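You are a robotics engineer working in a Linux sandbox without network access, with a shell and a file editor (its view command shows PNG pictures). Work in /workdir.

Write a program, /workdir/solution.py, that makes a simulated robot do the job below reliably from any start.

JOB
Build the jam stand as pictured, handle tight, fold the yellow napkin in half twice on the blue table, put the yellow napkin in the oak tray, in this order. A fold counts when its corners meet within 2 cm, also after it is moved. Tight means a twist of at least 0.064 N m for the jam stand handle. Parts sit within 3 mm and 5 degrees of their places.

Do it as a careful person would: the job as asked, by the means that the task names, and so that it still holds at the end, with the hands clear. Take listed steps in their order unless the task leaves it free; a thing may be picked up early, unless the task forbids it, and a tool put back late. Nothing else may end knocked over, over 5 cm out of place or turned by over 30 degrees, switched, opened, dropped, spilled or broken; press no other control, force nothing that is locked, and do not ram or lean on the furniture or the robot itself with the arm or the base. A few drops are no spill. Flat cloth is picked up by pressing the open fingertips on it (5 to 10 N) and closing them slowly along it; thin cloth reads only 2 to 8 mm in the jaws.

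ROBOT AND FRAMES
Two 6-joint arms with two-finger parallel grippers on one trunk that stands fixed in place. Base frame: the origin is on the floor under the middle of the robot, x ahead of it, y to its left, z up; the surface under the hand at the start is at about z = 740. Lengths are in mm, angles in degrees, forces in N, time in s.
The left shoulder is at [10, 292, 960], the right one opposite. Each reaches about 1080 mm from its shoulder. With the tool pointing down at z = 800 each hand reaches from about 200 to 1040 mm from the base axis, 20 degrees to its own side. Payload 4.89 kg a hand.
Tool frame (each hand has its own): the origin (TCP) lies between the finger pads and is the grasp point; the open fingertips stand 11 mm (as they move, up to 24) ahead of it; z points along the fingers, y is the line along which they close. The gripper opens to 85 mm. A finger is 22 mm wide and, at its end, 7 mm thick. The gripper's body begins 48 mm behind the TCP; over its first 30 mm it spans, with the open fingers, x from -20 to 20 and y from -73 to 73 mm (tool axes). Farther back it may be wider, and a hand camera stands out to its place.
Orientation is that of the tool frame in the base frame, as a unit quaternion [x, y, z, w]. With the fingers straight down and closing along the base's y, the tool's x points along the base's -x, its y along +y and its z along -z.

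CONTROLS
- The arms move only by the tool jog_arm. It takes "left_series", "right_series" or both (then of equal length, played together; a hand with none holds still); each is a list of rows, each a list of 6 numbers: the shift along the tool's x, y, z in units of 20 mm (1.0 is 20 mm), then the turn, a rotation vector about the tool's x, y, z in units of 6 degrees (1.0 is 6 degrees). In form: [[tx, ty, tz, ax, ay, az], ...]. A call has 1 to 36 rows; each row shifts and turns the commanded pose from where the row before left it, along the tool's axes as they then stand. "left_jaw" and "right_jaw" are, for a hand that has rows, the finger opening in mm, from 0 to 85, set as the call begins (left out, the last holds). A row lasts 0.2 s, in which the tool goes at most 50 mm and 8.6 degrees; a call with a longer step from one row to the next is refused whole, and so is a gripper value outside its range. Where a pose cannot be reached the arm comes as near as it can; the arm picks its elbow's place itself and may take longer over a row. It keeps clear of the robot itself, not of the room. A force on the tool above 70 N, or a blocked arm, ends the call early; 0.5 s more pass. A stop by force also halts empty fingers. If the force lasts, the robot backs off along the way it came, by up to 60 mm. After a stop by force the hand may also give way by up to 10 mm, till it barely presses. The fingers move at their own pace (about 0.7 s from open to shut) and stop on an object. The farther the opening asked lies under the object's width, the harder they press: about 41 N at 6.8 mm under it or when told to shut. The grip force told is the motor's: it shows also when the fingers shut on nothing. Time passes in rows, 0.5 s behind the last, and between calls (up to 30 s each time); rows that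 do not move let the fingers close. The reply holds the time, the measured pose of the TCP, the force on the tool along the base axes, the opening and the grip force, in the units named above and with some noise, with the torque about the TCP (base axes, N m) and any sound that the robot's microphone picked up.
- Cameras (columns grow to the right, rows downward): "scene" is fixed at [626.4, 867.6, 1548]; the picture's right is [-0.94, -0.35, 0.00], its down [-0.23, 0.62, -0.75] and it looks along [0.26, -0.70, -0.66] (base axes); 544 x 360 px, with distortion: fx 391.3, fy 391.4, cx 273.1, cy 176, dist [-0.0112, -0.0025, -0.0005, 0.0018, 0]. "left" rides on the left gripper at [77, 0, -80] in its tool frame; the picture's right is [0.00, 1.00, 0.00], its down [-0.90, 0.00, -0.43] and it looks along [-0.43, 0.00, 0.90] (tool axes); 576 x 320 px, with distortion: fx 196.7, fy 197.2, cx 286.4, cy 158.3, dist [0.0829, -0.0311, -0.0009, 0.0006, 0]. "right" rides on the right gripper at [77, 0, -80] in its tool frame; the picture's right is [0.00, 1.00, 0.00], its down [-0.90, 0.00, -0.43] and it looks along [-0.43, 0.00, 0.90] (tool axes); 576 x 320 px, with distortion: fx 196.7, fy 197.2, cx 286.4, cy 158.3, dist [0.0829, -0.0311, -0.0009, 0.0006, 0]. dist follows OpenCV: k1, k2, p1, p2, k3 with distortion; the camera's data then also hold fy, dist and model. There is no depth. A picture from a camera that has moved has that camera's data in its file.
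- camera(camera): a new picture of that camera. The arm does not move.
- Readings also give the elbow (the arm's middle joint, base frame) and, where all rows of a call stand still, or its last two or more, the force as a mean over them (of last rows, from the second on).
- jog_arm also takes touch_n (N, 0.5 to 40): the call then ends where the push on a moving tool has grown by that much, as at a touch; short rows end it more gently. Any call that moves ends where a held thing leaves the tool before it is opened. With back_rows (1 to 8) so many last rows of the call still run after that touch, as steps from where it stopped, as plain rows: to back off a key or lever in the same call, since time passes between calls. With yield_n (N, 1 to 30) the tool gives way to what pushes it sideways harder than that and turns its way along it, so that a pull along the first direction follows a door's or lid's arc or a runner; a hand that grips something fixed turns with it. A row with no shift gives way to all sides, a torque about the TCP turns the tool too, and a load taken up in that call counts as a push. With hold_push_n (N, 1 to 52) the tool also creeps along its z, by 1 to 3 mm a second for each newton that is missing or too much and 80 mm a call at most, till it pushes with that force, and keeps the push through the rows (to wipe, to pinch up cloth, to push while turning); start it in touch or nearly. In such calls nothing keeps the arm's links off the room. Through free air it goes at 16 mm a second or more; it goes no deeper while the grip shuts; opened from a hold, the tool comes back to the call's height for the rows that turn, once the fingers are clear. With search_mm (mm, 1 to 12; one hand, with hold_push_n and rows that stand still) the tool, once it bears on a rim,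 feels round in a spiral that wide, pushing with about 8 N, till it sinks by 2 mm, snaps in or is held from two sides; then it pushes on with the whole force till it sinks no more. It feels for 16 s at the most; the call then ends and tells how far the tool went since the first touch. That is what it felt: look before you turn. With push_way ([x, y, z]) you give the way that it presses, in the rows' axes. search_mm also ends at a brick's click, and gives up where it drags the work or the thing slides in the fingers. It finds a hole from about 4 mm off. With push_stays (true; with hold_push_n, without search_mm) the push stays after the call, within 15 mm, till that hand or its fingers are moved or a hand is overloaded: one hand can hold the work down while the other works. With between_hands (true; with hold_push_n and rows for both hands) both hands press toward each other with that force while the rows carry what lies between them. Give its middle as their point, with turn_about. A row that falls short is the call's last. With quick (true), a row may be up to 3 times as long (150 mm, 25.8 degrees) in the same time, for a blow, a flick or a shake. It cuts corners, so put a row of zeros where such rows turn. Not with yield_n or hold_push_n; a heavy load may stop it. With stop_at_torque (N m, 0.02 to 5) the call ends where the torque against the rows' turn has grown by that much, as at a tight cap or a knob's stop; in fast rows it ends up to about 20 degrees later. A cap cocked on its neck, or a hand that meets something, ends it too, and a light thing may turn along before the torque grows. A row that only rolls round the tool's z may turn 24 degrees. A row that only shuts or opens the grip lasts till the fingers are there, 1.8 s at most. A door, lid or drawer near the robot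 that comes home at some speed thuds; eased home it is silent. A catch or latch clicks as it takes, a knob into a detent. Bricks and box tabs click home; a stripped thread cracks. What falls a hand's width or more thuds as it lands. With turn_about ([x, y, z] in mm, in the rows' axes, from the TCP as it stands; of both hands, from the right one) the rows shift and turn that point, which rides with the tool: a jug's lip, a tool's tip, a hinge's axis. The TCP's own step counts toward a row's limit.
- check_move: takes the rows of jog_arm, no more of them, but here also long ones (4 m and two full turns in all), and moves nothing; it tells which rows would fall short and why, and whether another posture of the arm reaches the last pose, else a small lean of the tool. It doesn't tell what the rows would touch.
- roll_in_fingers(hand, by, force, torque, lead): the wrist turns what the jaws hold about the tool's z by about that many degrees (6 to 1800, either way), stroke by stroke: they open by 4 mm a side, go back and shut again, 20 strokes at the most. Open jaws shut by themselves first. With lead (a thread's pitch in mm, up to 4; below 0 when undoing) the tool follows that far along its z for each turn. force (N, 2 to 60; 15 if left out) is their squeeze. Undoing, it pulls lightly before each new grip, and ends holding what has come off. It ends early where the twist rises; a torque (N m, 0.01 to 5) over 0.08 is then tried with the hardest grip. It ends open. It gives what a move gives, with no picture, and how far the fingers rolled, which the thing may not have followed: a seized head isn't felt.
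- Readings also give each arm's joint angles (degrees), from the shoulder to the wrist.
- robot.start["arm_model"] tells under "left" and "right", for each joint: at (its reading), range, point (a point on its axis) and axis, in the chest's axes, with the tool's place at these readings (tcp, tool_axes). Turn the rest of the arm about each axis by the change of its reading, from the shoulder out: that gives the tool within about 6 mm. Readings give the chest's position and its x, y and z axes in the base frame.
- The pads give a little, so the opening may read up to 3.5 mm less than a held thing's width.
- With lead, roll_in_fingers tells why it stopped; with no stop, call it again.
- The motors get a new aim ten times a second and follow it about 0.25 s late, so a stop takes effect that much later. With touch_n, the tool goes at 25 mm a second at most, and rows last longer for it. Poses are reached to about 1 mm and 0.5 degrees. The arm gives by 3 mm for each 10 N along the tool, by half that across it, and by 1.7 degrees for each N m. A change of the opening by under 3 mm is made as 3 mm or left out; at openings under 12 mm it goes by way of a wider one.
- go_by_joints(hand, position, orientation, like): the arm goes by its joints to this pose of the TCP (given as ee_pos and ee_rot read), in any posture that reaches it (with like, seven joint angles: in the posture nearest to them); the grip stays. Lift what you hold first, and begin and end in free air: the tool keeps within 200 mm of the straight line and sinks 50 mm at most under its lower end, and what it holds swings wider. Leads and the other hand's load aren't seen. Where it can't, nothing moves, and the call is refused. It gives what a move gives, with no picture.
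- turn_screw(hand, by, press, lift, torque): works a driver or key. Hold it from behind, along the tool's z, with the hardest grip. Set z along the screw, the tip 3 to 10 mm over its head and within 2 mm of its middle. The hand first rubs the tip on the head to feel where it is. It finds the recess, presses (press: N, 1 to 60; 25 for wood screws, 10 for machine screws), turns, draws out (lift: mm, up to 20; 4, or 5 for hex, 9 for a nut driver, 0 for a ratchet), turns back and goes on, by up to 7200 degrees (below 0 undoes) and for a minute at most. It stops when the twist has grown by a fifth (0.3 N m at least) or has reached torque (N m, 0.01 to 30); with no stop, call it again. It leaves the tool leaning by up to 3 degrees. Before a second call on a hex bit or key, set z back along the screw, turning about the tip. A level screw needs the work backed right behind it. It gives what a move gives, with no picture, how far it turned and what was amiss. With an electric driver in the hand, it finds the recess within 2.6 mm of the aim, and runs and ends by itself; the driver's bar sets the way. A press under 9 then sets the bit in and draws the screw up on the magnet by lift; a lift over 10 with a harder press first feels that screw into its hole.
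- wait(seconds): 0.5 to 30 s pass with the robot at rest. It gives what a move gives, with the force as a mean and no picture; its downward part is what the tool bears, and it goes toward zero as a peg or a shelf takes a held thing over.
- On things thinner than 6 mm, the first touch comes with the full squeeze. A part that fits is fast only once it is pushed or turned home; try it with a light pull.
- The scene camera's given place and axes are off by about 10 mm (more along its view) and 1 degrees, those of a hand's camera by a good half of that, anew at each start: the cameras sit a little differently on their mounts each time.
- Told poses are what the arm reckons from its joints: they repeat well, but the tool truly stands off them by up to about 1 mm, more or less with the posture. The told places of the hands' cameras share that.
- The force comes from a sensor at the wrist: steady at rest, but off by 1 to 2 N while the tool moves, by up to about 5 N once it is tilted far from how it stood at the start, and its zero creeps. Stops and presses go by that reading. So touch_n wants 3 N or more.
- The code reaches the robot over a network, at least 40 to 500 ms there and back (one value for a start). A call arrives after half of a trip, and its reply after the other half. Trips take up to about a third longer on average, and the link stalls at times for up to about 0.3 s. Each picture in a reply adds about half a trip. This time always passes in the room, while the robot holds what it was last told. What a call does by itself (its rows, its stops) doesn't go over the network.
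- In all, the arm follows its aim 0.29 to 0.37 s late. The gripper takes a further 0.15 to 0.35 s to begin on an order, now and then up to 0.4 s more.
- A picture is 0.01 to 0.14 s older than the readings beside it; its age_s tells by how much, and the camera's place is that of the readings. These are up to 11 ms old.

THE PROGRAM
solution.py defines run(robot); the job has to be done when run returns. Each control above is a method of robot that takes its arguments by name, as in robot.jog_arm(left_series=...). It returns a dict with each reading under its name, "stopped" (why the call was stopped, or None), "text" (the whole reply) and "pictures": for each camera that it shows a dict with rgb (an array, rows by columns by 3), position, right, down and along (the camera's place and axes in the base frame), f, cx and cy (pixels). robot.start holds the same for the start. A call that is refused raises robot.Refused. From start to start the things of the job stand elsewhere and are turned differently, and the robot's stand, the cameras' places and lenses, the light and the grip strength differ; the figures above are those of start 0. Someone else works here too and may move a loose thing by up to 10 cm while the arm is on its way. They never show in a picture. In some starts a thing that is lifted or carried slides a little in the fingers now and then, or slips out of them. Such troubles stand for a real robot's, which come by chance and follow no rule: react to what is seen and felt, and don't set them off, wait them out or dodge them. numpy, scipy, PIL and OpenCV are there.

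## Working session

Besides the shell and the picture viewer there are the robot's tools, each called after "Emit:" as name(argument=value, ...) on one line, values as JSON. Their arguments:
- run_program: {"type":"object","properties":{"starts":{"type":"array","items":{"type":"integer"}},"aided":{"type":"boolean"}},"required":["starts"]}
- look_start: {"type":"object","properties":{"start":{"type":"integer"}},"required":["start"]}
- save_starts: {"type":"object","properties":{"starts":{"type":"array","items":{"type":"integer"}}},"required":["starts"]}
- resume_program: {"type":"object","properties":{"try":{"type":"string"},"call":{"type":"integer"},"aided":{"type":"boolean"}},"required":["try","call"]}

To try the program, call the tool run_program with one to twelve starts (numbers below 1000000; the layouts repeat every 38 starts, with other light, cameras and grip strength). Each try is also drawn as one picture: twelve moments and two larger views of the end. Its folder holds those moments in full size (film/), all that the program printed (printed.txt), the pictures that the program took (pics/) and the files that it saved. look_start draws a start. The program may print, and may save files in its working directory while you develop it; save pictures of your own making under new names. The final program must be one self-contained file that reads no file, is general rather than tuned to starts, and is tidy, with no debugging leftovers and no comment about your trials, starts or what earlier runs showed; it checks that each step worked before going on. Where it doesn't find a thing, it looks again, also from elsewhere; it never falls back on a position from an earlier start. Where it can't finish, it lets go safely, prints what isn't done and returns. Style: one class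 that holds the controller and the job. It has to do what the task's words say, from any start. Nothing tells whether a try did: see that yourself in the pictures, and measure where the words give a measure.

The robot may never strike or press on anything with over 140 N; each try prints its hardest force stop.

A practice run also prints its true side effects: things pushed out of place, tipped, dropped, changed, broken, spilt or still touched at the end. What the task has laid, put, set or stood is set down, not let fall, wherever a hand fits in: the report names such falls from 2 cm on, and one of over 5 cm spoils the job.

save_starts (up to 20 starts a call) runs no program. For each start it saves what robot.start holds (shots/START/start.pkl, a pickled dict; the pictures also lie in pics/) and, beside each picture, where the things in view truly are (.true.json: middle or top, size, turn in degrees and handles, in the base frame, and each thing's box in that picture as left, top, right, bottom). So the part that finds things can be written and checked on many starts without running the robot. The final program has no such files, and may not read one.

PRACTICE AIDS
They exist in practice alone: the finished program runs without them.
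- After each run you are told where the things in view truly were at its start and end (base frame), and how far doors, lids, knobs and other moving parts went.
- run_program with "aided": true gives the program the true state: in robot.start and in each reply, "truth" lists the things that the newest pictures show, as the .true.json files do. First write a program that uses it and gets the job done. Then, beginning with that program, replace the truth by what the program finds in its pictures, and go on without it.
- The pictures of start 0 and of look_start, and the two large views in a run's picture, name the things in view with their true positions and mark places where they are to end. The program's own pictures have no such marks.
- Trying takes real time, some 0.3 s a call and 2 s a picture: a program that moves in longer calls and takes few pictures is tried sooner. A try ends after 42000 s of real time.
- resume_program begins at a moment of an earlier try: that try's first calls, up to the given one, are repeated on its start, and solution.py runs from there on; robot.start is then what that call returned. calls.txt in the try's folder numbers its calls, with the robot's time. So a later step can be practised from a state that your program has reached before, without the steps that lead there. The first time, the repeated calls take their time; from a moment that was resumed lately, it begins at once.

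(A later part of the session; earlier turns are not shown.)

```bash
cd /workdir; ls; ls src dev; wc -l src/*.py; cat src/a_head.py src/b_vision.py
```

```text
__pycache__
dev
pics
runs
shots
solution.py
src
start0
view
dev:
base.py
build.sh
col.py
crop.py
dry.py
dry2.py
e1.py
e10.py
e11.py
e12.py
e2.py
e3.py
e4.py
e5.py
e6.py
e7.py
e8.py
e9.py
ed.py
fix.pkl
h.py
inj1.py
inj2.py
jam6.py
kin.py
lg.sh
mont.py
mounts.pkl
nap10.py
nap11.py
nap12.py
nap6.py
nap7.py
nap8.py
nap9.py
pk2.py
pokes.py
probe.py
r.sh
reach.py
res.sh
sheet.py
show.sh
v1.py
v10.py
v11.py
v12.py
v13.py
v14.py
v15.py
v16.py
v17.py
v18.py
v19.py
v2.py
v20.py
v21.py
v22.py
v23.py
v24.py
v25.py
v26.py
v27.py
v3.py
v4.py
v5.py
v6.py
v7.py
v8.py
v9.py
vars.py
vis.py
vis2.py
which.py
x1.py
x2.py
x3.py
x4.py
x5.py
xs.sh
xs2.sh
xs3.sh

src:
a_head.py
b_vision.py
c_move.py
d_find.py
e_stand.py
f_napkin.py
g_run.py
z_end.py
  158 src/a_head.py
  275 src/b_vision.py
  171 src/c_move.py
  110 src/d_find.py
  330 src/e_stand.py
  173 src/f_napkin.py
   13 src/g_run.py
    3 src/z_end.py
 1233 total
"""Builds the jam stand, folds the napkin in half twice and lays it in the tray.

Lengths are in mm, angles in degrees, forces in N. The place of a thing is [x, y, z, yaw],
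with z at its foot. The pose of a hand is (position of the TCP, rotation matrix).
"""
from contextlib import suppress
from types import SimpleNamespace

import cv2
import numpy as np
from scipy.ndimage import gaussian_filter, gaussian_filter1d
from scipy.optimize import least_squares
from scipy.spatial.transform import Rotation, Slerp

TABLE = 740.0
UP = np.array([0.0, 0.0, 1.0])
DOWN = np.diag([-1.0, 1.0, -1.0])
CAMERA = np.array([77.0, 0.0, -80.0])
HANDS = ('left', 'right')
SIDE = {'left': 1, 'right': -1}
STILL = [0.0] * 6


def spin(axis, angle):
    return Rotation.from_rotvec(unit(axis) * angle, degrees=True).as_matrix()


def rx(angle):
    return spin((1, 0, 0), angle)


def ry(angle):
    return spin((0, 1, 0), angle)


def rz(angle):
    return spin((0, 0, 1), angle)


def unit(vector):
    return np.asarray(vector, float) / np.linalg.norm(vector, axis=-1, keepdims=True)


def apart(a, b):
    """Level distance between two points or places."""
    return np.hypot(a[0] - b[0], a[1] - b[1])


def askew(R, S):
    """Angle between two turns."""
    return np.degrees(Rotation.from_matrix(R.T @ S).magnitude())


def wrap(angle, period):
    return (angle + period / 2) % period - period / 2


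def shifted(place, offset):
    """The place that lies at an offset in the axes of another one."""
    return np.r_[place[:3] + rz(place[3]) @ offset, place[3]]


def solid(*levels, straight=(0, 0)):
    """Corners of a convex body from (height, radius) levels, round or with straight sides."""
    return np.array([rz(90 * quarter + angle)[:, 0] * radius + (x * straight[0] / 2, y * straight[1] / 2, height)
                     for height, radius in levels
                     for quarter, (x, y) in enumerate(((1, 1), (-1, 1), (-1, -1), (1, -1)))
                     for angle in range(0, 91, 10)])


def shape(bodies, colour, contrast, level, period=0, face=None):
    """A thing to look for: its convex bodies, its colour, the contrast that shows its outline best, the
    height of its widest part, its symmetry in yaw and, if only one face stands out, the bodies of that face."""
    return SimpleNamespace(bodies=bodies, colour=colour, contrast=contrast, level=level, period=period, face=face or bodies)


def lying(middle, slope, height, grip, width, pitch):
    """How a part lies: where its middle is from its foot, the slope and the height of its axis. And how it is
    taken to be stood up: how far from its foot, its width there, and the angle between it and the fingers."""
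    return SimpleNamespace(middle=middle, slope=slope, height=height, grip=grip, width=width, pitch=pitch)


def laid(bodies, name):
    """The bodies of a part that lies along x, with its middle at the origin and its foot toward -x."""
    part = LYING[name]
    return [(body - part.middle * UP) @ ry(90 - part.slope).T + part.height * UP for body in bodies]


# The parts and their number. The base is long in y, the spoon block in x.
PARTS = {'base': 1, 'block': 1, 'handle': 1, 'marmalade': 1, 'raspberry': 1, 'lid': 2, 'spoon': 2}
BASE_TOP, RECESS_FLOOR, HOLE_FLOOR, STUD, THREAD = 22, 13, 6, 9, 3
RECESS_AT, HOLE_AT, BLOCK_HOLE_AT, POT_HEIGHT, LID_PLUG, KNOB_AT = 53, 32, 26, 60, 6, 111
HANDLE = [solid((0, 8), (11, 8), (18, 5)), solid((18, 5), (93, 5)), solid((93, 5), (99, 14), (112, 14), (116, 9))]
SPOON = [solid((0, 4.5), (3, 6), (62, 6), (84, 4.5)),
         solid(*[(99 - 17 * np.cos(a), 12 * np.sin(a)) for a in np.linspace(0, np.pi, 9)]) * (0.35, 1, 1)]
POT, JAM = [solid((0, 28), (POT_HEIGHT, 28))], [solid((4, 24), (44, 24))]
LID = [solid((LID_PLUG, 28), (9, 28)), solid((0, 9), (27, 9), (29, 6))]

# The seats of the parts, those of the base in the order of the leaflet, and how deep they are.
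SEATS = {'base': [('handle', (0, 0, BASE_TOP)), ('marmalade', (0, RECESS_AT, RECESS_FLOOR)), ('raspberry', (0, -RECESS_AT, RECESS_FLOOR))]
         + [('lid', (0, side * RECESS_AT, RECESS_FLOOR + POT_HEIGHT - LID_PLUG)) for side in (1, -1)]
         + [('spoon', (side * HOLE_AT, 0, HOLE_FLOOR)) for side in (1, -1)],
         'block': [('spoon', (side * BLOCK_HOLE_AT, 0, HOLE_FLOOR)) for side in (-1, 1)]}
DEPTHS = {'handle': STUD - THREAD, 'marmalade': BASE_TOP - RECESS_FLOOR, 'raspberry': BASE_TOP - RECESS_FLOOR,
          'lid': LID_PLUG, 'spoon': BASE_TOP - HOLE_FLOOR}

# How standing parts are taken: height of the grip, opening before it, width in the jaws.
GRIPS = {'marmalade': (57, 72, 56), 'raspberry': (57, 72, 56), 'lid': (39, 35, 17.6), 'spoon': (106, 40, 23.7)}
LYING = {'handle': lying(58, 3.4, 11.3, 70, 9.7, 72), 'spoon': lying(58, 0, 6, 70, 11, 60),
         'marmalade': lying(24, 0, 28, 38, 56, 45), 'raspberry': lying(24, 0, 28, 38, 56, 45)}

SHAPES = {
    'base': shape([solid((2, 45), (4, 47), (19, 47), (BASE_TOP, 45), straight=(0, 92))], 'walnut', 'dark', 22, 180),
    'block': shape([solid((0, 1), (22, 1), straight=(98, 38))], 'ash', 'tint', 22, 180),
    'handle': shape(HANDLE, 'steel', 'odd', 112),
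    'marmalade': shape(POT, 'marmalade', 'red glow', 44, face=[solid((44, 24))]),
    'raspberry': shape(POT, 'raspberry', 'red glow', 44, face=[solid((44, 24))]),
    'lid': shape(LID, 'beech', 'glow', 9),
    'spoon': shape(SPOON, 'beech', 'glow', 99, 180),
    'lying handle': shape(laid(HANDLE, 'handle'), 'steel', 'odd', 11, 360),
    'lying marmalade': shape(laid(POT, 'marmalade'), 'marmalade', 'red', 28, 360, laid(JAM, 'marmalade')),
    'lying raspberry': shape(laid(POT, 'raspberry'), 'raspberry', 'red', 28, 360, laid(JAM, 'raspberry')),
    'lying spoon': shape(laid(SPOON, 'spoon'), 'beech', 'tint', 6, 360),
    'tray': shape([solid((0, 18), (35, 22), straight=(216, 216))], 'oak', 'tint', 35, 90),
}
# The shapes in which each part may be found loose on the table.
FORMS = {part: [part] * (part not in ('handle', 'spoon')) + ['lying ' + part] * (part in LYING) for part in PARTS}

# The napkin is pinched with this opening, so far inside its hem, which takes up so much of its length.
PINCH, PINCH_INSET, GATHER = 42, 10, 16
# Its corners are laid so far over the table's edge. There all layers are taken, so far from the hem and from the table.
OVERHANG, INSET, EDGE_GAP = 16, 15, 2.5

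# Spots of the table over which the right hand looks for the parts.
LOOKOUTS = [(745, -340), (900, -400), (720, -500), (900, -200), (680, -200), (780, -40)]


class Job:
    """The controller of both arms and the job that they do."""

    class Hitch(Exception):
        """A step did not go as it should."""

    def __init__(self, robot):
        self.robot = robot
        self.reply = robot.start
        self.aim = {hand: self.pose(hand) for hand in HANDS}
        self.idle_wrench = {hand: self.wrench(hand) for hand in HANDS}
        self.mounting = {hand: np.zeros(6) for hand in HANDS}
        self.blue = {}
        self.loose = {form: [] for forms in FORMS.values() for form in forms}
        self.riders = {'base': [], 'block': list(SEATS['block'])}
        self.held = None
        self.tight = False
        self.napkin = None
        self.table_edge = None
        self.crest = None

    # ---- Seeing ----

    def look(self, hand):
        return self.make_view(hand, self.robot.camera(camera=hand)['pictures'][hand])

    def make_view(self, hand, picture):
        """A picture with its camera, the pixels not hidden by the fingers and its colour classes."""
        view = SimpleNamespace(
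            rgb=picture['rgb'].astype(np.float32), lens=picture['dist'],
            focal=np.array([picture['f'], picture['fy']]), centre=np.array([picture['cx'], picture['cy']]),
            told=(np.array(picture['position']), np.array([picture[k] for k in ('right', 'down', 'along')]).T))
        self.mount(view, self.mounting[hand])
        view.free = ~self.cover(view, self.fingers(hand))
        self.classify(hand, view)
        return view

    def fingers(self, hand):
        """Convex bodies round the fingers of a hand as they now stand."""
        p, R = self.pose(hand)
        half, tip = self.width(hand) / 2, self.tip(self.width(hand))
        links = ([(14, half - 3, tip + 4), (14, half + 12, tip + 4), (16, half - 4, tip - 45), (16, half + 22, tip - 45)],
                 [(18, half - 4, tip - 38), (18, half + 26, tip - 30), (22, 0, -52), (22, half + 42, -42)])
        return [p + np.array([(e * x, s * y, z) for x, y, z in link for e in (1, -1)]) @ R.T for link in links for s in (1, -1)]

    def classify(self, hand, view):
        """Sorts the pixels by their colour against that of the blue table, allowing for red lost by overexposure."""
        smooth = cv2.GaussianBlur(view.rgb, (0, 0), 0.7)
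        logs, clipped = np.log(smooth + 8), smooth > 248
        tones = np.dstack([logs[..., 0] - logs[..., 2], logs[..., 0] - logs[..., 1], logs.mean(2)])
        view.blank = clipped[..., 0] & clipped[..., 2]
        if hand not in self.blue:
            found, seen = self.sample(view, tones, self.grid(view.eye, 450, TABLE, 8), view.free & ~clipped[..., 2])
            found = found[seen & (found[..., 0] > -0.7)]
            self.blue[hand] = np.median(found[found[:, 0] < np.percentile(found[:, 0], 8) + 0.12], 0)
        blue = self.blue[hand]
        warm, red, light = np.moveaxis(tones - blue, 2, 0)
        r, g, b = np.moveaxis((view.rgb + 8) * np.float32(np.exp([-blue[0], blue[1] - blue[0], 0])), 2, 0)
        scale, tint = np.float32(np.exp(blue[2])), np.tanh(np.log(r / b) / 0.6)
        around = (np.float32(cv2.medianBlur(np.uint8(tint * 120 + 128), 61)) - 128) / 120
        view.contrasts = {'tint': tint, 'odd': np.tanh((tint - around) / 0.22), 'glow': (r - b) / scale, 'dark': -b / scale,
                          'red': np.log(r / g), 'red glow': (r - g) / scale}
        lost = clipped[..., 0] * np.maximum((warm - red) / 0.54 - warm, 0)
        plain, restored = self.colours(warm, red, light), self.colours(warm + lost, red + lost, light)
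        view.colours = {name: np.float32(plain[name] | restored[name]) for name in plain}

    @staticmethod
    def colours(warm, red, light):
        """Masks of the materials, from the logs of red over blue, of red over green and of the brightness."""
        return {
            'table': abs(warm) < 0.25,
            'steel': (warm > 0.1) & (warm < 0.36) & (light > -0.6),
            'walnut': (warm > 0.36) & (warm < 1) & (red > 0.52 * warm) & (red < 0.8 * warm) & (light < 0.25),
            'marmalade': ((warm > 1.2) & (red > 0.55) & (red < 0.62 * warm)
                          | (warm > 0.5) & (red > 0.55 * warm) & (red < 0.8 * warm) & (light > 0.05)),
            'raspberry': (warm > 0.3) & (red > 0.82 * warm),
            'beech': (warm > 0.62) & (warm < 1.02) & (abs(red - 0.46 * warm) < 0.045),
            'ash': (warm > 0.42) & (warm < 0.95) & (abs(red - 0.47 * warm) < 0.045),
            'oak': (warm > 0.72) & (warm < 1.3) & (abs(red - 0.435 * warm) < 0.055),
            'yellow': (warm > 0.8) & (red < 0.16 + 0.2 * warm),
            'cloth': (warm > 0.33) & (red < 0.16 + 0.2 * warm) & (light > -0.6)}

    @staticmethod
    def mount(view, error):
        """Places the camera of a view, given the shift and turn by which it is off its told place."""
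        view.eye = view.told[0] + view.told[1] @ error[:3]
        view.axes = view.told[1] @ Rotation.from_rotvec(error[3:], degrees=True).as_matrix()

    @staticmethod
    def project(view, points):
        """Pixels of points in the base frame; far outside the picture where they can't be in it."""
        local = (points - view.eye) @ view.axes
        x, y = np.moveaxis(local[..., :2] / np.maximum(local[..., 2:], 1), -1, 0)
        k1, k2, p1, p2, k3 = view.lens
        r = np.minimum(x * x + y * y, 2.8)
        gain = 1 + r * (k1 + r * (k2 + r * k3))
        bent = np.stack([x * gain + 2 * p1 * x * y + p2 * (r + 2 * x * x),
                         y * gain + 2 * p2 * x * y + p1 * (r + 2 * y * y)], -1)
        return np.clip(bent * view.focal + view.centre, -9999, 9999).astype(np.float32)

    def cover(self, view, bodies):
        """The pixels that convex bodies cover."""
        mask = np.zeros(view.rgb.shape[:2], np.uint8)
        for body in bodies:
            cv2.fillConvexPoly(mask, cv2.convexHull(np.int32(self.project(view, body) * 8)), 1, shift=3)
        return mask > 0

    def sample(self, view, image, points, free=None):
        """Values of an image at a table of points, and which of these are in sight."""
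        pixels = self.project(view, points)
        free = view.free if free is None else free
        return (cv2.remap(image, pixels, None, cv2.INTER_LINEAR, borderMode=cv2.BORDER_REPLICATE),
                cv2.remap(np.uint8(free), pixels, None, cv2.INTER_NEAREST) > 0)

    @staticmethod
    def grid(centre, half, z, step):
        steps = np.arange(-half, half + step / 2, step)
        x, y = np.meshgrid(centre[0] + steps, centre[1] + steps, indexing='ij')
        return np.dstack([x, y, np.full_like(x, z)])

    @staticmethod
    def placed(bodies, place):
        return [body @ rz(place[3]).T + place[:3] for body in bodies]

    def outline(self, view, bodies):
        """Points all round the silhouettes of convex bodies, with their outward normals."""
        points, normals = [], []
        for body in bodies:
            local = (body - view.eye) @ view.axes
            flat = np.float32(local[:, :2] / local[:, 2:] * view.focal)
            hull = cv2.convexHull(flat, returnPoints=False)[:, 0]
            hull = np.r_[hull, hull[0]]
            run = np.r_[0, np.cumsum(np.linalg.norm(np.diff(flat[hull], axis=0), axis=1))]
            stops = np.arange(1, run[-1], max(2, run[-1] / 200))
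            before, at, after = (np.transpose([np.interp(stops + d, run, c) for c in body[hull].T]) for d in (-1, 0, 1))
            normal = unit(np.cross(after - before, at - view.eye))
            points.append(at)
            normals.append(normal * np.sign(((at - body.mean(0)) * normal).sum(1))[:, None])
        return np.vstack(points), np.vstack(normals)

    def fit(self, view, name, guess, hidden=(), play=(20, 20, 0, 20), reach=7):
        """Moves a shape onto the edges in a view.

        hidden: bodies that may stand in front of it. play: how far each number of the guess may be off.
        Returns the place, the share of the outline that is in sight, and the share of that on an edge.
        """
        kind, place, grow = SHAPES[name], np.array(guess, float), 0.0
        free = view.free & (cv2.dilate(np.uint8(self.cover(view, hidden)), np.ones((5, 5), np.uint8)) == 0)
        image = view.contrasts[kind.contrast]
        stiff = 4 / np.maximum(np.r_[np.multiply(play, (1, 1, 1, kind.period > 0)), 1], 1e-3) ** 2
        for span in (reach, reach / 2 + 1, 3, 2.5):
            bodies = self.placed(kind.face, place)
            if ((np.vstack(bodies) - view.eye) @ view.axes[:, 2]).min() < 20:
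                return place, 0.0, 0.0
            points, normals = self.outline(view, bodies)
            pixel = np.linalg.norm(points - view.eye, axis=1).mean() / view.focal[0]
            margin, count = 10, int(4 * span / pixel) + 1
            offsets = np.arange(-count - margin, count + margin + 1) * pixel / 4 + grow
            values, seen = self.sample(view, image, points[:, None] + offsets[:, None] * normals[:, None], free)
            outer = self.sample(view, image, (points + 2 * pixel * normals)[None], ~self.cover(view, bodies))[1][0]
            inner = ~outer & self.sample(view, image, points[None], np.ones_like(free))[1][0]
            seen = seen.all(1) & outer
            sight = seen.sum() / max((~inner).sum(), 1)
            if seen.sum() < 12:
                return place, 0.0, 0.0
            fall = -gaussian_filter1d(values[seen], 3, axis=1, order=1)[:, margin:-margin]
            best, sharp = fall.argmax(1), fall.max(1)
            real = (best > 0) & (best < 2 * count) & (sharp > max(0.25 * np.median(sharp), 0.006))
            if real.sum() < 10:
                return place, sight, 0.0
            off, normals, arms = offsets[margin + best[real]], normals[seen][real], points[seen][real] - place[:3]
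            rates = np.c_[normals, np.radians(np.cross(arms, normals)[:, 2]), np.ones(len(off))]
            weights = np.ones(len(off))
            for k in range(8):
                change = np.linalg.solve(rates.T * weights @ rates + np.diag(stiff),
                                         rates.T * weights @ off - stiff * np.r_[place - guess, 0])
                miss = off - rates @ change
                weights = 1 / (1 + (miss / max(0.4 * pixel, span / 2 ** k)) ** 2)
            place, grow = place + change[:4], np.clip(change[4], -2, 2)
        return place, sight, (abs(miss + change[4] - grow) < max(0.8, 0.8 * pixel)).sum() / seen.sum()

    def candidates(self, view, name, centre, reach, z=TABLE):
        """Rough places, with scores, where a patch of a thing's colour has its form."""
        kind = SHAPES[name]
        size = np.linalg.norm(np.vstack(kind.face)[:, :2], axis=1).max()
        step = max(2.0, size / 40)
        half = int((size + 12) / step) + 1
        points = self.grid(centre, reach + size, z + kind.level, step)
        own, seen = self.sample(view, view.colours[kind.colour], points)
        seen = np.float32(seen)
        rim = cv2.getStructuringElement(cv2.MORPH_ELLIPSE, (2 * int(max(10 / step, 3)) + 1,) * 2)
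        yaws, scores = np.arange(0, max(kind.period, 1), 6), []

        def share(kernel):
            total, count = (cv2.filter2D(image, -1, kernel / kernel.sum(), borderType=cv2.BORDER_CONSTANT)
                            for image in (own * seen, seen))
            return total / np.maximum(count, 0.7)

        for yaw in yaws:
            inside = np.zeros((2 * half + 1,) * 2, np.uint8)
            for body in self.placed(kind.face, np.array([0, 0, 0, yaw])):
                cv2.fillConvexPoly(inside, cv2.convexHull(np.int32((body[:, 1::-1] / step + half) * 8)), 1, shift=3)
            scores.append(share(inside) - share(cv2.dilate(inside, rim) - inside))
        score, turn, found = np.max(scores, 0), yaws[np.argmax(scores, 0)], []
        score[abs(points[..., :2] - centre[:2]).max(2) > reach] = 0
        while score.max() > 0.27 and len(found) < 4:
            at = np.unravel_index(score.argmax(), score.shape)
            found.append((np.r_[points[at], turn[at]] - [0, 0, kind.level, 0], score[at]))
            score[np.linalg.norm(points - points[at], axis=2) < min(1.5 * size, 60)] = 0
        return found

    def from_above(self, views, colour, points):
        """For points on a level, the share of the views that see a colour there, and how many see them."""
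        votes, count = np.zeros((2,) + points.shape[:2])
        for view in views:
            values, seen = self.sample(view, view.colours[colour], points, view.free & ~view.blank)
            seen &= np.linalg.norm(points - view.eye, axis=2) < 2.2 * (view.eye[2] - points[..., 2])
            votes += values * seen
            count += seen
        return votes / np.maximum(count, 1), count

    def cloth(self, views, centre, z=TABLE + 2):
        """The napkin as it lies: the points that it covers, the rectangle round them, and whether it is all in sight."""
        points = self.grid(centre, 420, z, 1.5)
        share, count = self.from_above(views, 'cloth', points)
        mask = np.uint8((share > 0.5) & (points[..., 0] > (self.table_edge or 0)))
        narrow, wide = (cv2.morphologyEx(mask, cv2.MORPH_CLOSE, np.ones((size, size), np.uint8)) for size in (3, 17))
        mask = narrow | wide & (cv2.dilate(np.uint8(count == 0), np.ones((5, 5), np.uint8)))
        labels = cv2.connectedComponents(cv2.morphologyEx(mask, cv2.MORPH_OPEN, np.ones((5, 5), np.uint8)))[1]
        yellow = np.bincount(labels.ravel(), (self.from_above(views, 'yellow', points)[0] * (labels > 0)).ravel())
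        if yellow.max() < 300:
            return None
        mask = labels == yellow.argmax()
        border = (cv2.dilate(np.uint8(mask), np.ones((5, 5), np.uint8)) > 0) & ~mask
        covered = points[mask][:, :2]
        yaw = wrap(cv2.minAreaRect(np.float32(covered))[2], 90)
        low, high = np.percentile(covered @ rz(yaw)[:2, :2], [0.5, 99.5], axis=0)
        return SimpleNamespace(points=covered, centre=rz(yaw) @ np.r_[(low + high) / 2, z], yaw=yaw,
                               size=(high - low) / 0.99, whole=(count[border] > 0).mean() > 0.97)

    def sightings(self, views, centre, z, search):
        """Directions, in each camera's axes, toward patches of the napkin's check that three views or more show."""
        points, half, tops, rows = self.grid(centre, 220, z, 1.0), 20, [], []
        for view in views:
            top, seen = self.sample(view, np.log((view.rgb[..., 2] + 20) / (view.rgb[..., 0] + 20)), points)
            rays = points - view.eye
            seen &= (rays @ view.axes[:, 2]) * np.linalg.norm(rays, axis=2) / -rays[..., 2] < 520
            tops.append((cv2.GaussianBlur(top, (0, 0), 1.5), seen))
        for i, j in np.mgrid[33:408:24, 33:408:24].reshape(2, -1).T:
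            wide = np.s_[i - half - search:i + half + search + 1, j - half - search:j + half + search + 1]
            showing = [k for k, (_, seen) in enumerate(tops) if seen[wide].all()]
            if len(showing) < 3:
                continue
            patch, row = tops[showing[0]][0][i - half:i + half + 1, j - half:j + half + 1], np.zeros((len(views), 3))
            if patch.std() < 0.08:
                continue
            for k in showing:
                score = cv2.matchTemplate(tops[k][0][wide], patch, cv2.TM_CCOEFF_NORMED)
                a, b = np.unravel_index(score.argmax(), score.shape)
                if score[a, b] > 0.8 and min(a, b) > 0 and max(a, b) < 2 * search:
                    fine = [(c[0] - c[2]) / (2 * (c[0] - 2 * c[1] + c[2])) for c in (score[a - 1:a + 2, b], score[a, b - 1:b + 2])]
                    row[k] = unit((points[i, j] + np.r_[np.add((a, b), fine) - search, 0] - views[k].eye) @ views[k].axes)
            if row.any(1).sum() >= 3:
                rows.append(row)
        return np.array(rows)

    def solve_mounting(self, views, centre):
        """The camera's error at which the sightings of all views meet, or None if they don't."""
        def misses(error):
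            for view in views:
                self.mount(view, error)
            eyes = np.array([view.eye for view in views])
            rays = np.einsum('kab,nkb->nka', np.array([view.axes for view in views]), sightings)
            across = (np.eye(3) - rays[..., None] * rays[..., None, :]) * used[..., None, None]
            meet = np.linalg.solve(across.sum(1), np.einsum('nkab,kb->na', across, eyes)[..., None])[..., 0]
            return np.einsum('nkab,nkb->nka', across, meet[:, None] - eyes)[used], np.median(meet[:, 2])

        def dissent(error):
            for view in views:
                self.mount(view, error)
            share, count = self.from_above(views, 'cloth', self.grid(centre, 260, z, 6))
            return (share * (1 - share) * count).sum()

        z, tilts = TABLE + 1, np.arange(-3.75, 4, 0.75)
        error = min((np.array([0, 0, 0, a, b, 0]) for a in tilts for b in tilts), key=dissent)
        dissent(error)
        for search in (13, 5, 3):
            sightings = self.sightings(views, centre, z, search)
            if len(sightings) < 15:
                return None
            used = sightings.any(2)
            error = least_squares(lambda e: np.r_[misses(e)[0].ravel(), e / [6, 6, 6, 0.6, 0.6, 0.6]],
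                                  error, loss='soft_l1', f_scale=0.5).x
            miss, z = misses(error)
        return error if np.median(np.linalg.norm(miss, axis=1)) < 0.4 and abs(z - TABLE) < 5 else None
```

```bash
cd /workdir; cat src/c_move.py src/d_find.py
```

```text
    # ---- Moving ----

    def pose(self, hand):
        return np.array(self.reply[hand + '_ee_pos']), Rotation.from_quat(self.reply[hand + '_ee_rot']).as_matrix()

    def width(self, hand):
        return self.reply[hand + '_width']

    def wrench(self, hand):
        return np.array([self.reply[hand + '_force'], self.reply[hand + '_torque']])

    @staticmethod
    def tip(opening):
        """How far the fingertips stand ahead of the TCP."""
        return np.interp(opening, [0, 20, 40, 60, 85], [24.5, 24, 22.5, 19, 11])

    def by_tips(self, point, R, opening=0):
        """The pose that puts the middle between the fingertips at a point."""
        return np.asarray(point, float) - self.tip(opening) * R[:, 2], R

    def send(self, control, hands, **arguments):
        """Calls a control and notes the poses from which the next rows start: the measured ones, less the arm's give."""
        try:
            self.reply = control(**arguments)
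        except self.robot.Refused as refusal:
            raise self.Hitch(str(refusal))
        pressing = self.reply['stopped'] or 'touch_n' in arguments or 'hold_push_n' in arguments
        for hand in hands:
            p, R = self.pose(hand)
            if not pressing and np.linalg.norm((self.wrench(hand) - self.idle_wrench[hand])[0]) < 6:
                self.idle_wrench[hand] = self.wrench(hand)
            force, torque = self.wrench(hand) - self.idle_wrench[hand]
            self.aim[hand] = p - R @ (force @ R * [0.15, 0.15, 0.3]), Rotation.from_rotvec(-1.7 * torque, degrees=True).as_matrix() @ R

    def jog(self, rows, jaw, **options):
        """Plays rows. Tells whether a touch that was asked for ended them; any other stop is a hitch."""
        for hand in rows:
            if jaw is not None:
                options[hand + '_jaw'] = jaw
        for first in range(0, max(map(len, rows.values())), 36):
            series = {hand + '_series': rows[hand][first:first + 36] for hand in rows}
            self.send(self.robot.jog_arm, rows, **series, **options)
            stop = self.reply['stopped']
            if stop and 'touch_n' in options and 'changed by as much' in stop:
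                return True
            if stop:
                raise self.Hitch(stop)
        return False

    def move(self, ways, jaw=None, step=40.0, pause=0, **options):
        """Moves hands together along straight lines through their lists of poses, with a pause of so many rows at each."""
        rows, now = {hand: [] for hand in ways}, dict(self.aim)
        for poses in zip(*ways.values()):
            legs = {}
            for hand, (p, R) in zip(ways, poses):
                start, S = now[hand]
                now[hand] = np.asarray(p, float), S if R is None else R
                legs[hand] = S, now[hand][0] - start, Rotation.from_matrix(S.T @ now[hand][1]).as_rotvec(degrees=True)
            count = int(max(max(np.linalg.norm(shift) / step, np.linalg.norm(turn) / 8) for _, shift, turn in legs.values())) + 1
            for hand, (S, shift, turn) in legs.items():
                for k in range(count):
                    R = S @ Rotation.from_rotvec(turn * k / count, degrees=True).as_matrix()
                    rows[hand].append((np.r_[shift @ R / 20, turn / 6] / count).tolist())
                rows[hand] += [STILL] * pause
        if self.jog({hand: rows[hand] + [STILL] * (not pause) for hand in ways}, jaw, **options):
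            return True
        for hand in ways:
            p, R = self.pose(hand)
            if np.linalg.norm(p - now[hand][0]) > 10 or askew(R, now[hand][1]) > 6:
                raise self.Hitch(f'the {hand} hand did not get to its aim')
        return False

    def go(self, hand, p, R=None, **options):
        return self.move({hand: [(p, R)]}, **options)

    def stay(self, hands, jaw=None, rows=3, **options):
        self.jog({hand: [STILL] * rows for hand in hands}, jaw, **options)

    def joints(self, hand, p, R):
        """The six angles with which an arm takes a pose in its usual posture, or None."""
        model, joints = self.robot.start['arm_model'][hand], [0, 1, 3, 4, 5, 6]
        chest = np.array(self.robot.start['chest axes']).T
        p, R = (p - np.array(self.robot.start['chest position'])) @ chest, chest.T @ R
        home = np.array(model['at'])[joints]
        angles = home + (0, 0, 0, 0, 0, np.degrees(np.arctan2(R[0, 1] + R[1, 0], R[1, 1] - R[0, 0])))
        for _ in range(60):
            turn, shift, points, axes = np.eye(3), np.zeros(3), [], []
            for k, angle in zip(joints, angles - home):
                point, joint = np.array(model['point'][k]), spin(model['axis'][k], angle)
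                points.append(turn @ point + shift)
                axes.append(turn @ unit(model['axis'][k]))
                turn, shift = turn @ joint, shift + turn @ (point - joint @ point)
            tcp, tool = turn @ model['tcp'] + shift, turn @ np.array(model['tool_axes']).T
            error = np.r_[(p - tcp) / 200, Rotation.from_matrix(R @ tool.T).as_rotvec()]
            if abs(error).max() < 2e-3:
                return np.r_[angles[:5], wrap(angles[5], 360)]
            rates = np.vstack([np.cross(axes, tcp - points).T / 200, np.transpose(axes)])
            change = rates.T @ np.linalg.solve(rates @ rates.T + 1e-3 * np.eye(6), error)
            angles += np.degrees(change * min(1, 0.4 / abs(change).max()))
            angles[2] = max(angles[2], 2)
        return None

    def reaches(self, hand, p, R, bend=15):
        """Whether an arm can take a pose with its elbow still bent and its wrist clear of its stops."""
        angles = self.joints(hand, p, R)
        return angles is not None and angles[2] > bend and -60 < angles[3] < 268 and 20 < angles[4] < 160 and abs(angles[5]) < 168

    def room(self, poses, opening, but=None):
        """For each pose, the least gap between the hand, with what it holds, and the things on the table."""
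        half = opening / 2
        balls = [(0, side * y, z, radius) for side in (1, -1) for y, z, radius in
                 ((half + 2, self.tip(opening) - 9, 10), (half + 9, -8, 12), (half + 12, -30, 15), (half / 2 + 32, -55, 20))]
        balls = np.array(balls + [(0, 0, -68, 20), (0, 0, -115, 40), (0, 0, -190, 45), (80, 0, -95, 30)])
        if self.held:
            corners = np.vstack(self.held_bodies(np.zeros(3), np.eye(3)))[::3]
            balls = np.vstack([balls, np.c_[corners, np.zeros(len(corners))]])
        posts = [(0, 0, 0, 0)]
        for name, place in self.things():
            if but is None or apart(place, but) > 8:
                for body in SHAPES[name].bodies:
                    low, high = body.min(0), body.max(0)
                    radius = (high - low)[:2].min() / 2
                    posts += [np.r_[shifted(place, np.r_[at, high[2]])[:3], radius]
                              for at in np.linspace(low[:2] + radius, high[:2] - radius, 5)]
        posts = np.array(posts)
        gaps = np.array([p + balls[:, :3] @ R.T for p, R in poses])[:, :, None] - posts[:, :3]
        aside = np.maximum(np.linalg.norm(gaps[..., :2], axis=3) - posts[:, 3], 0)
        return (np.hypot(aside, np.maximum(gaps[..., 2], 0)) - balls[:, 3, None]).min((1, 2))

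    def drawn_in(self, hand, p, R, bend):
        """A position, or a nearer one if that is beyond the arm's reach."""
        return next((p - (back, 0, 0) for back in range(0, 120, 12) if self.reaches(hand, p - (back, 0, 0), R, bend)), p)

    def raised(self, hand, p, R, z):
        return p if p[2] >= z else self.drawn_in(hand, np.r_[p[:2], z], R, 10)

    def route(self, p, R, opening):
        """The lowest way of the right hand to a pose that passes everything: up, across by a slight detour or none, and down."""
        start, S = self.aim['right']
        roll, last = self.reply['right_joint angles'][6], self.joints('right', p, R)
        turns = [S, rz(last[0] - (roll + last[5]) / 2) @ DOWN, R] if last is not None and abs(last[5] - roll) > 140 else [S, R]
        blend = Slerp(np.linspace(0, 1, len(turns)), Rotation.from_matrix(turns))(np.linspace(0, 1, 26)).as_matrix()
        last_gap = np.clip(self.room([(p, R)], opening)[0] - 3, 5, 20)
        for z in np.arange(min(start[2], p[2], 1000), 1020, 12):
            a, b = self.raised('right', start, S, z), self.raised('right', p, R, z)
            halfway = self.drawn_in('right', (a + b) / 2, blend[13], 10 + askew(S, R) / 8)
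            for detour in (0, 0.25, -0.25, 0.45, -0.45) if self.held else (0,):
                middle = halfway + detour * np.cross(UP, b - a)
                way = np.linspace([a, middle], [middle, b], 13, axis=1).reshape(-1, 3)
                gaps = np.minimum(last_gap + np.linalg.norm(way - p, axis=1) / 4, 20)
                if ((self.room(zip(way, blend), opening) > gaps).all()
                        and (not detour or (middle[:2] > (660, -540)).all() and self.reaches('right', middle, blend[13]))):
                    return [(a, S), (middle, blend[13]), (b, R), (p, R)]
        return [(a, S), (halfway, blend[13]), (b, R), (p, R)]

    def travel(self, p, R, jaw=None):
        way = self.route(p, R, max(self.width('right'), jaw or 0))
        self.move({'right': way}, jaw, *((30, 2) if self.held else (40, 1)))

    def overlook(self, hand, point, distance, roll=0):
        """A pose whose camera has a point in the middle of the part of its picture that the fingers leave free."""
        for lean in range(-8, 40, 4):
            R = rx(roll) @ ry(-lean) @ DOWN
            p = np.asarray(point[:3], float) - R @ (CAMERA + distance * ry(-8)[:, 2])
            if self.reaches(hand, p, R, 25):
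                break
        return p, R

    def park(self, hand):
        return [(np.array([580, SIDE[hand] * 330, 1040]), DOWN)]

    # ---- Knowing where things are ----

    def calibrate(self, hand):
        """Finds how a hand's camera truly sits, from six views of the napkin's check."""
        side, other = SIDE[hand], HANDS[hand == 'left']
        self.move({other: self.park(other), hand: [((740, side * 60, 1000), DOWN)]}, jaw=85)
        for _ in range(3):
            views = [self.look(hand)]
            napkin = self.cloth(views, (830, 0))
            if napkin is None:
                self.go(hand, self.aim[hand][0] + (0, side * 150, 0))
                continue
            for offset, yaw, pitch in (((-115, 30, 120), 0, -25), ((-45, 70, 130), 75, -10), ((-85, 90, 180), 75, 15),
                                       ((-105, 50, 120), 0, 15), ((-75, 10, 140), -75, 25)):
                self.go(hand, napkin.centre + np.multiply(offset, (1, side, 1)), rz(-side * yaw) @ ry(pitch) @ DOWN)
                views.append(self.look(hand))
            self.go(hand, napkin.centre + (-95, side * 60, 260), DOWN)
            error = self.solve_mounting(views, napkin.centre)
            if error is not None:
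                self.mounting[hand] = error
                return views
        raise self.Hitch(f'the {hand} camera could not be calibrated on the napkin')

    def things(self):
        """Shapes and places of all parts that are known to be on the table."""
        return [thing for name, places in self.loose.items() for place in places
                for thing in [(name, place)] + self.riding(name, place)]

    def riding(self, name, place):
        return [(rider, shifted(place, offset)) for rider, offset in self.riders.get(name, ())]

    def lacking(self, part):
        """How many parts of a kind are neither known to be in a seat nor to be loose on the table."""
        seated = [name for riders in self.riders.values() for name, _ in riders]
        return PARTS[part] - seated.count(part) - sum(len(self.loose[form]) for form in FORMS[part])

    def held_bodies(self, p, R):
        return [p + (self.held.foot + body @ self.held.axes.T) @ R.T for body in SHAPES[self.held.name].bodies]

    def refine(self, view, name, guess, **options):
        """Fits a thing in a view, minding whatever may stand in front of it."""
        level = guess[2] + SHAPES[name].level
        others = [(other, place) for other, places in self.loose.items() if other != name for place in places]
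        others += [rider for other, place in others + [(name, guess)] for rider in self.riding(other, place)]
        hidden = [body for other, place in others if other != name or apart(place, guess) > 12
                  for body in self.placed(SHAPES[other].bodies, place) if body[:, 2].max() > level + 8]
        if self.held:
            hidden += self.held_bodies(*self.pose('right'))
        guesses = [guess]
        if name.startswith('lying'):
            guesses = [shifted(guess, (slide, 0, 0)) + (0, 0, 0, turn) for turn in (0, 180) for slide in (0, -8, 8)]
        elif name == 'spoon':
            guesses = [guess + (0, 0, 0, turn) for turn in (0, 25, -25, 55, -55, 90)]
        place, sight, match = max((self.fit(view, name, start, hidden, **options) for start in guesses), key=lambda found: found[2])
        place[3] = wrap(place[3], SHAPES[name].period or 360)
        return place, sight, match

    def search(self, view, name, centre, reach):
        """The things of a shape that a view shows clearly: how clearly, the shape and the place."""
        found, least = [], 0.55 if name == 'base' and self.riders['base'] else 1
        for guess, score in self.candidates(view, name, np.asarray(centre), reach):
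            place, sight, match = self.refine(view, name, guess)
            if sight > 0.5 * least and match > 0.6 and score * match > 0.45 * least:
                found.append((score * match, name, place))
        return sorted(found, key=lambda thing: -thing[0])

    def note_seated(self, view, carrier, seat):
        """Counts a part as being in a seat of the base or the block if a view shows it there."""
        name, due = seat[0], shifted(self.loose[carrier][0], seat[1])
        place, sight, match = self.refine(view, name, due, play=(10, 10, 0, 10))
        clear, near = (0.42, 6) if name in ('handle', 'spoon') else (0.68, 4.5)
        if sight > 0.3 and match > clear and apart(place, due) < near:
            self.riders[carrier].append(seat)

    def find_more(self, view, part, centre):
        """Looks for what is lacking of a kind of part, in its seats and then on the table."""
        for carrier, seats in SEATS.items():
            for seat in seats:
                if seat[0] == part and self.lacking(part) and self.loose[carrier] and seat not in self.riders[carrier]:
                    self.note_seated(view, carrier, seat)
        found = [thing for form in FORMS[part] if self.lacking(part) for thing in self.search(view, form, centre, 290)]
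        for _, form, place in sorted(found, key=lambda thing: -thing[0]):
            if self.lacking(part) and all(part not in other or apart(place, at) > 35 for other, at in self.things()):
                self.loose[form].append(place)

    def survey(self, first):
        """Looks over the parts, from one lookout after another, until each is found where it now is."""
        for x, y in LOOKOUTS[first:] + LOOKOUTS[:first]:
            self.travel(*self.overlook('right', (x, y, TABLE), 360), jaw=85)
            view = self.look('right')
            for name, places in self.loose.items():
                fits = [(old,) + self.refine(view, name, old) for old in places]
                places[:] = [old if sight < 0.5 else new for old, new, sight, match in fits if sight < 0.3 or match > 0.55]
            for part in filter(self.lacking, PARTS):
                self.find_more(view, part, (x + 60, y))
            if not any(map(self.lacking, PARTS)):
                return
        raise self.Hitch('not found: ' + ', '.join(filter(self.lacking, PARTS)))

    def confirm(self, name, index=0):
        """Takes a close look at a loose thing just before acting on it."""
        old = self.loose[name][index]
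        place, sight, match = self.refine(self.look('right'), name, old)
        if sight < 0.08 or match < 0.5:
            raise self.Hitch(f'the {name} is no longer where it was')
        if name == 'base' and apart(place, old) < 4:
            place = old + wrap(place - old, 180) * sight / (sight + 0.5)
        self.loose[name][index] = place
        return place
```

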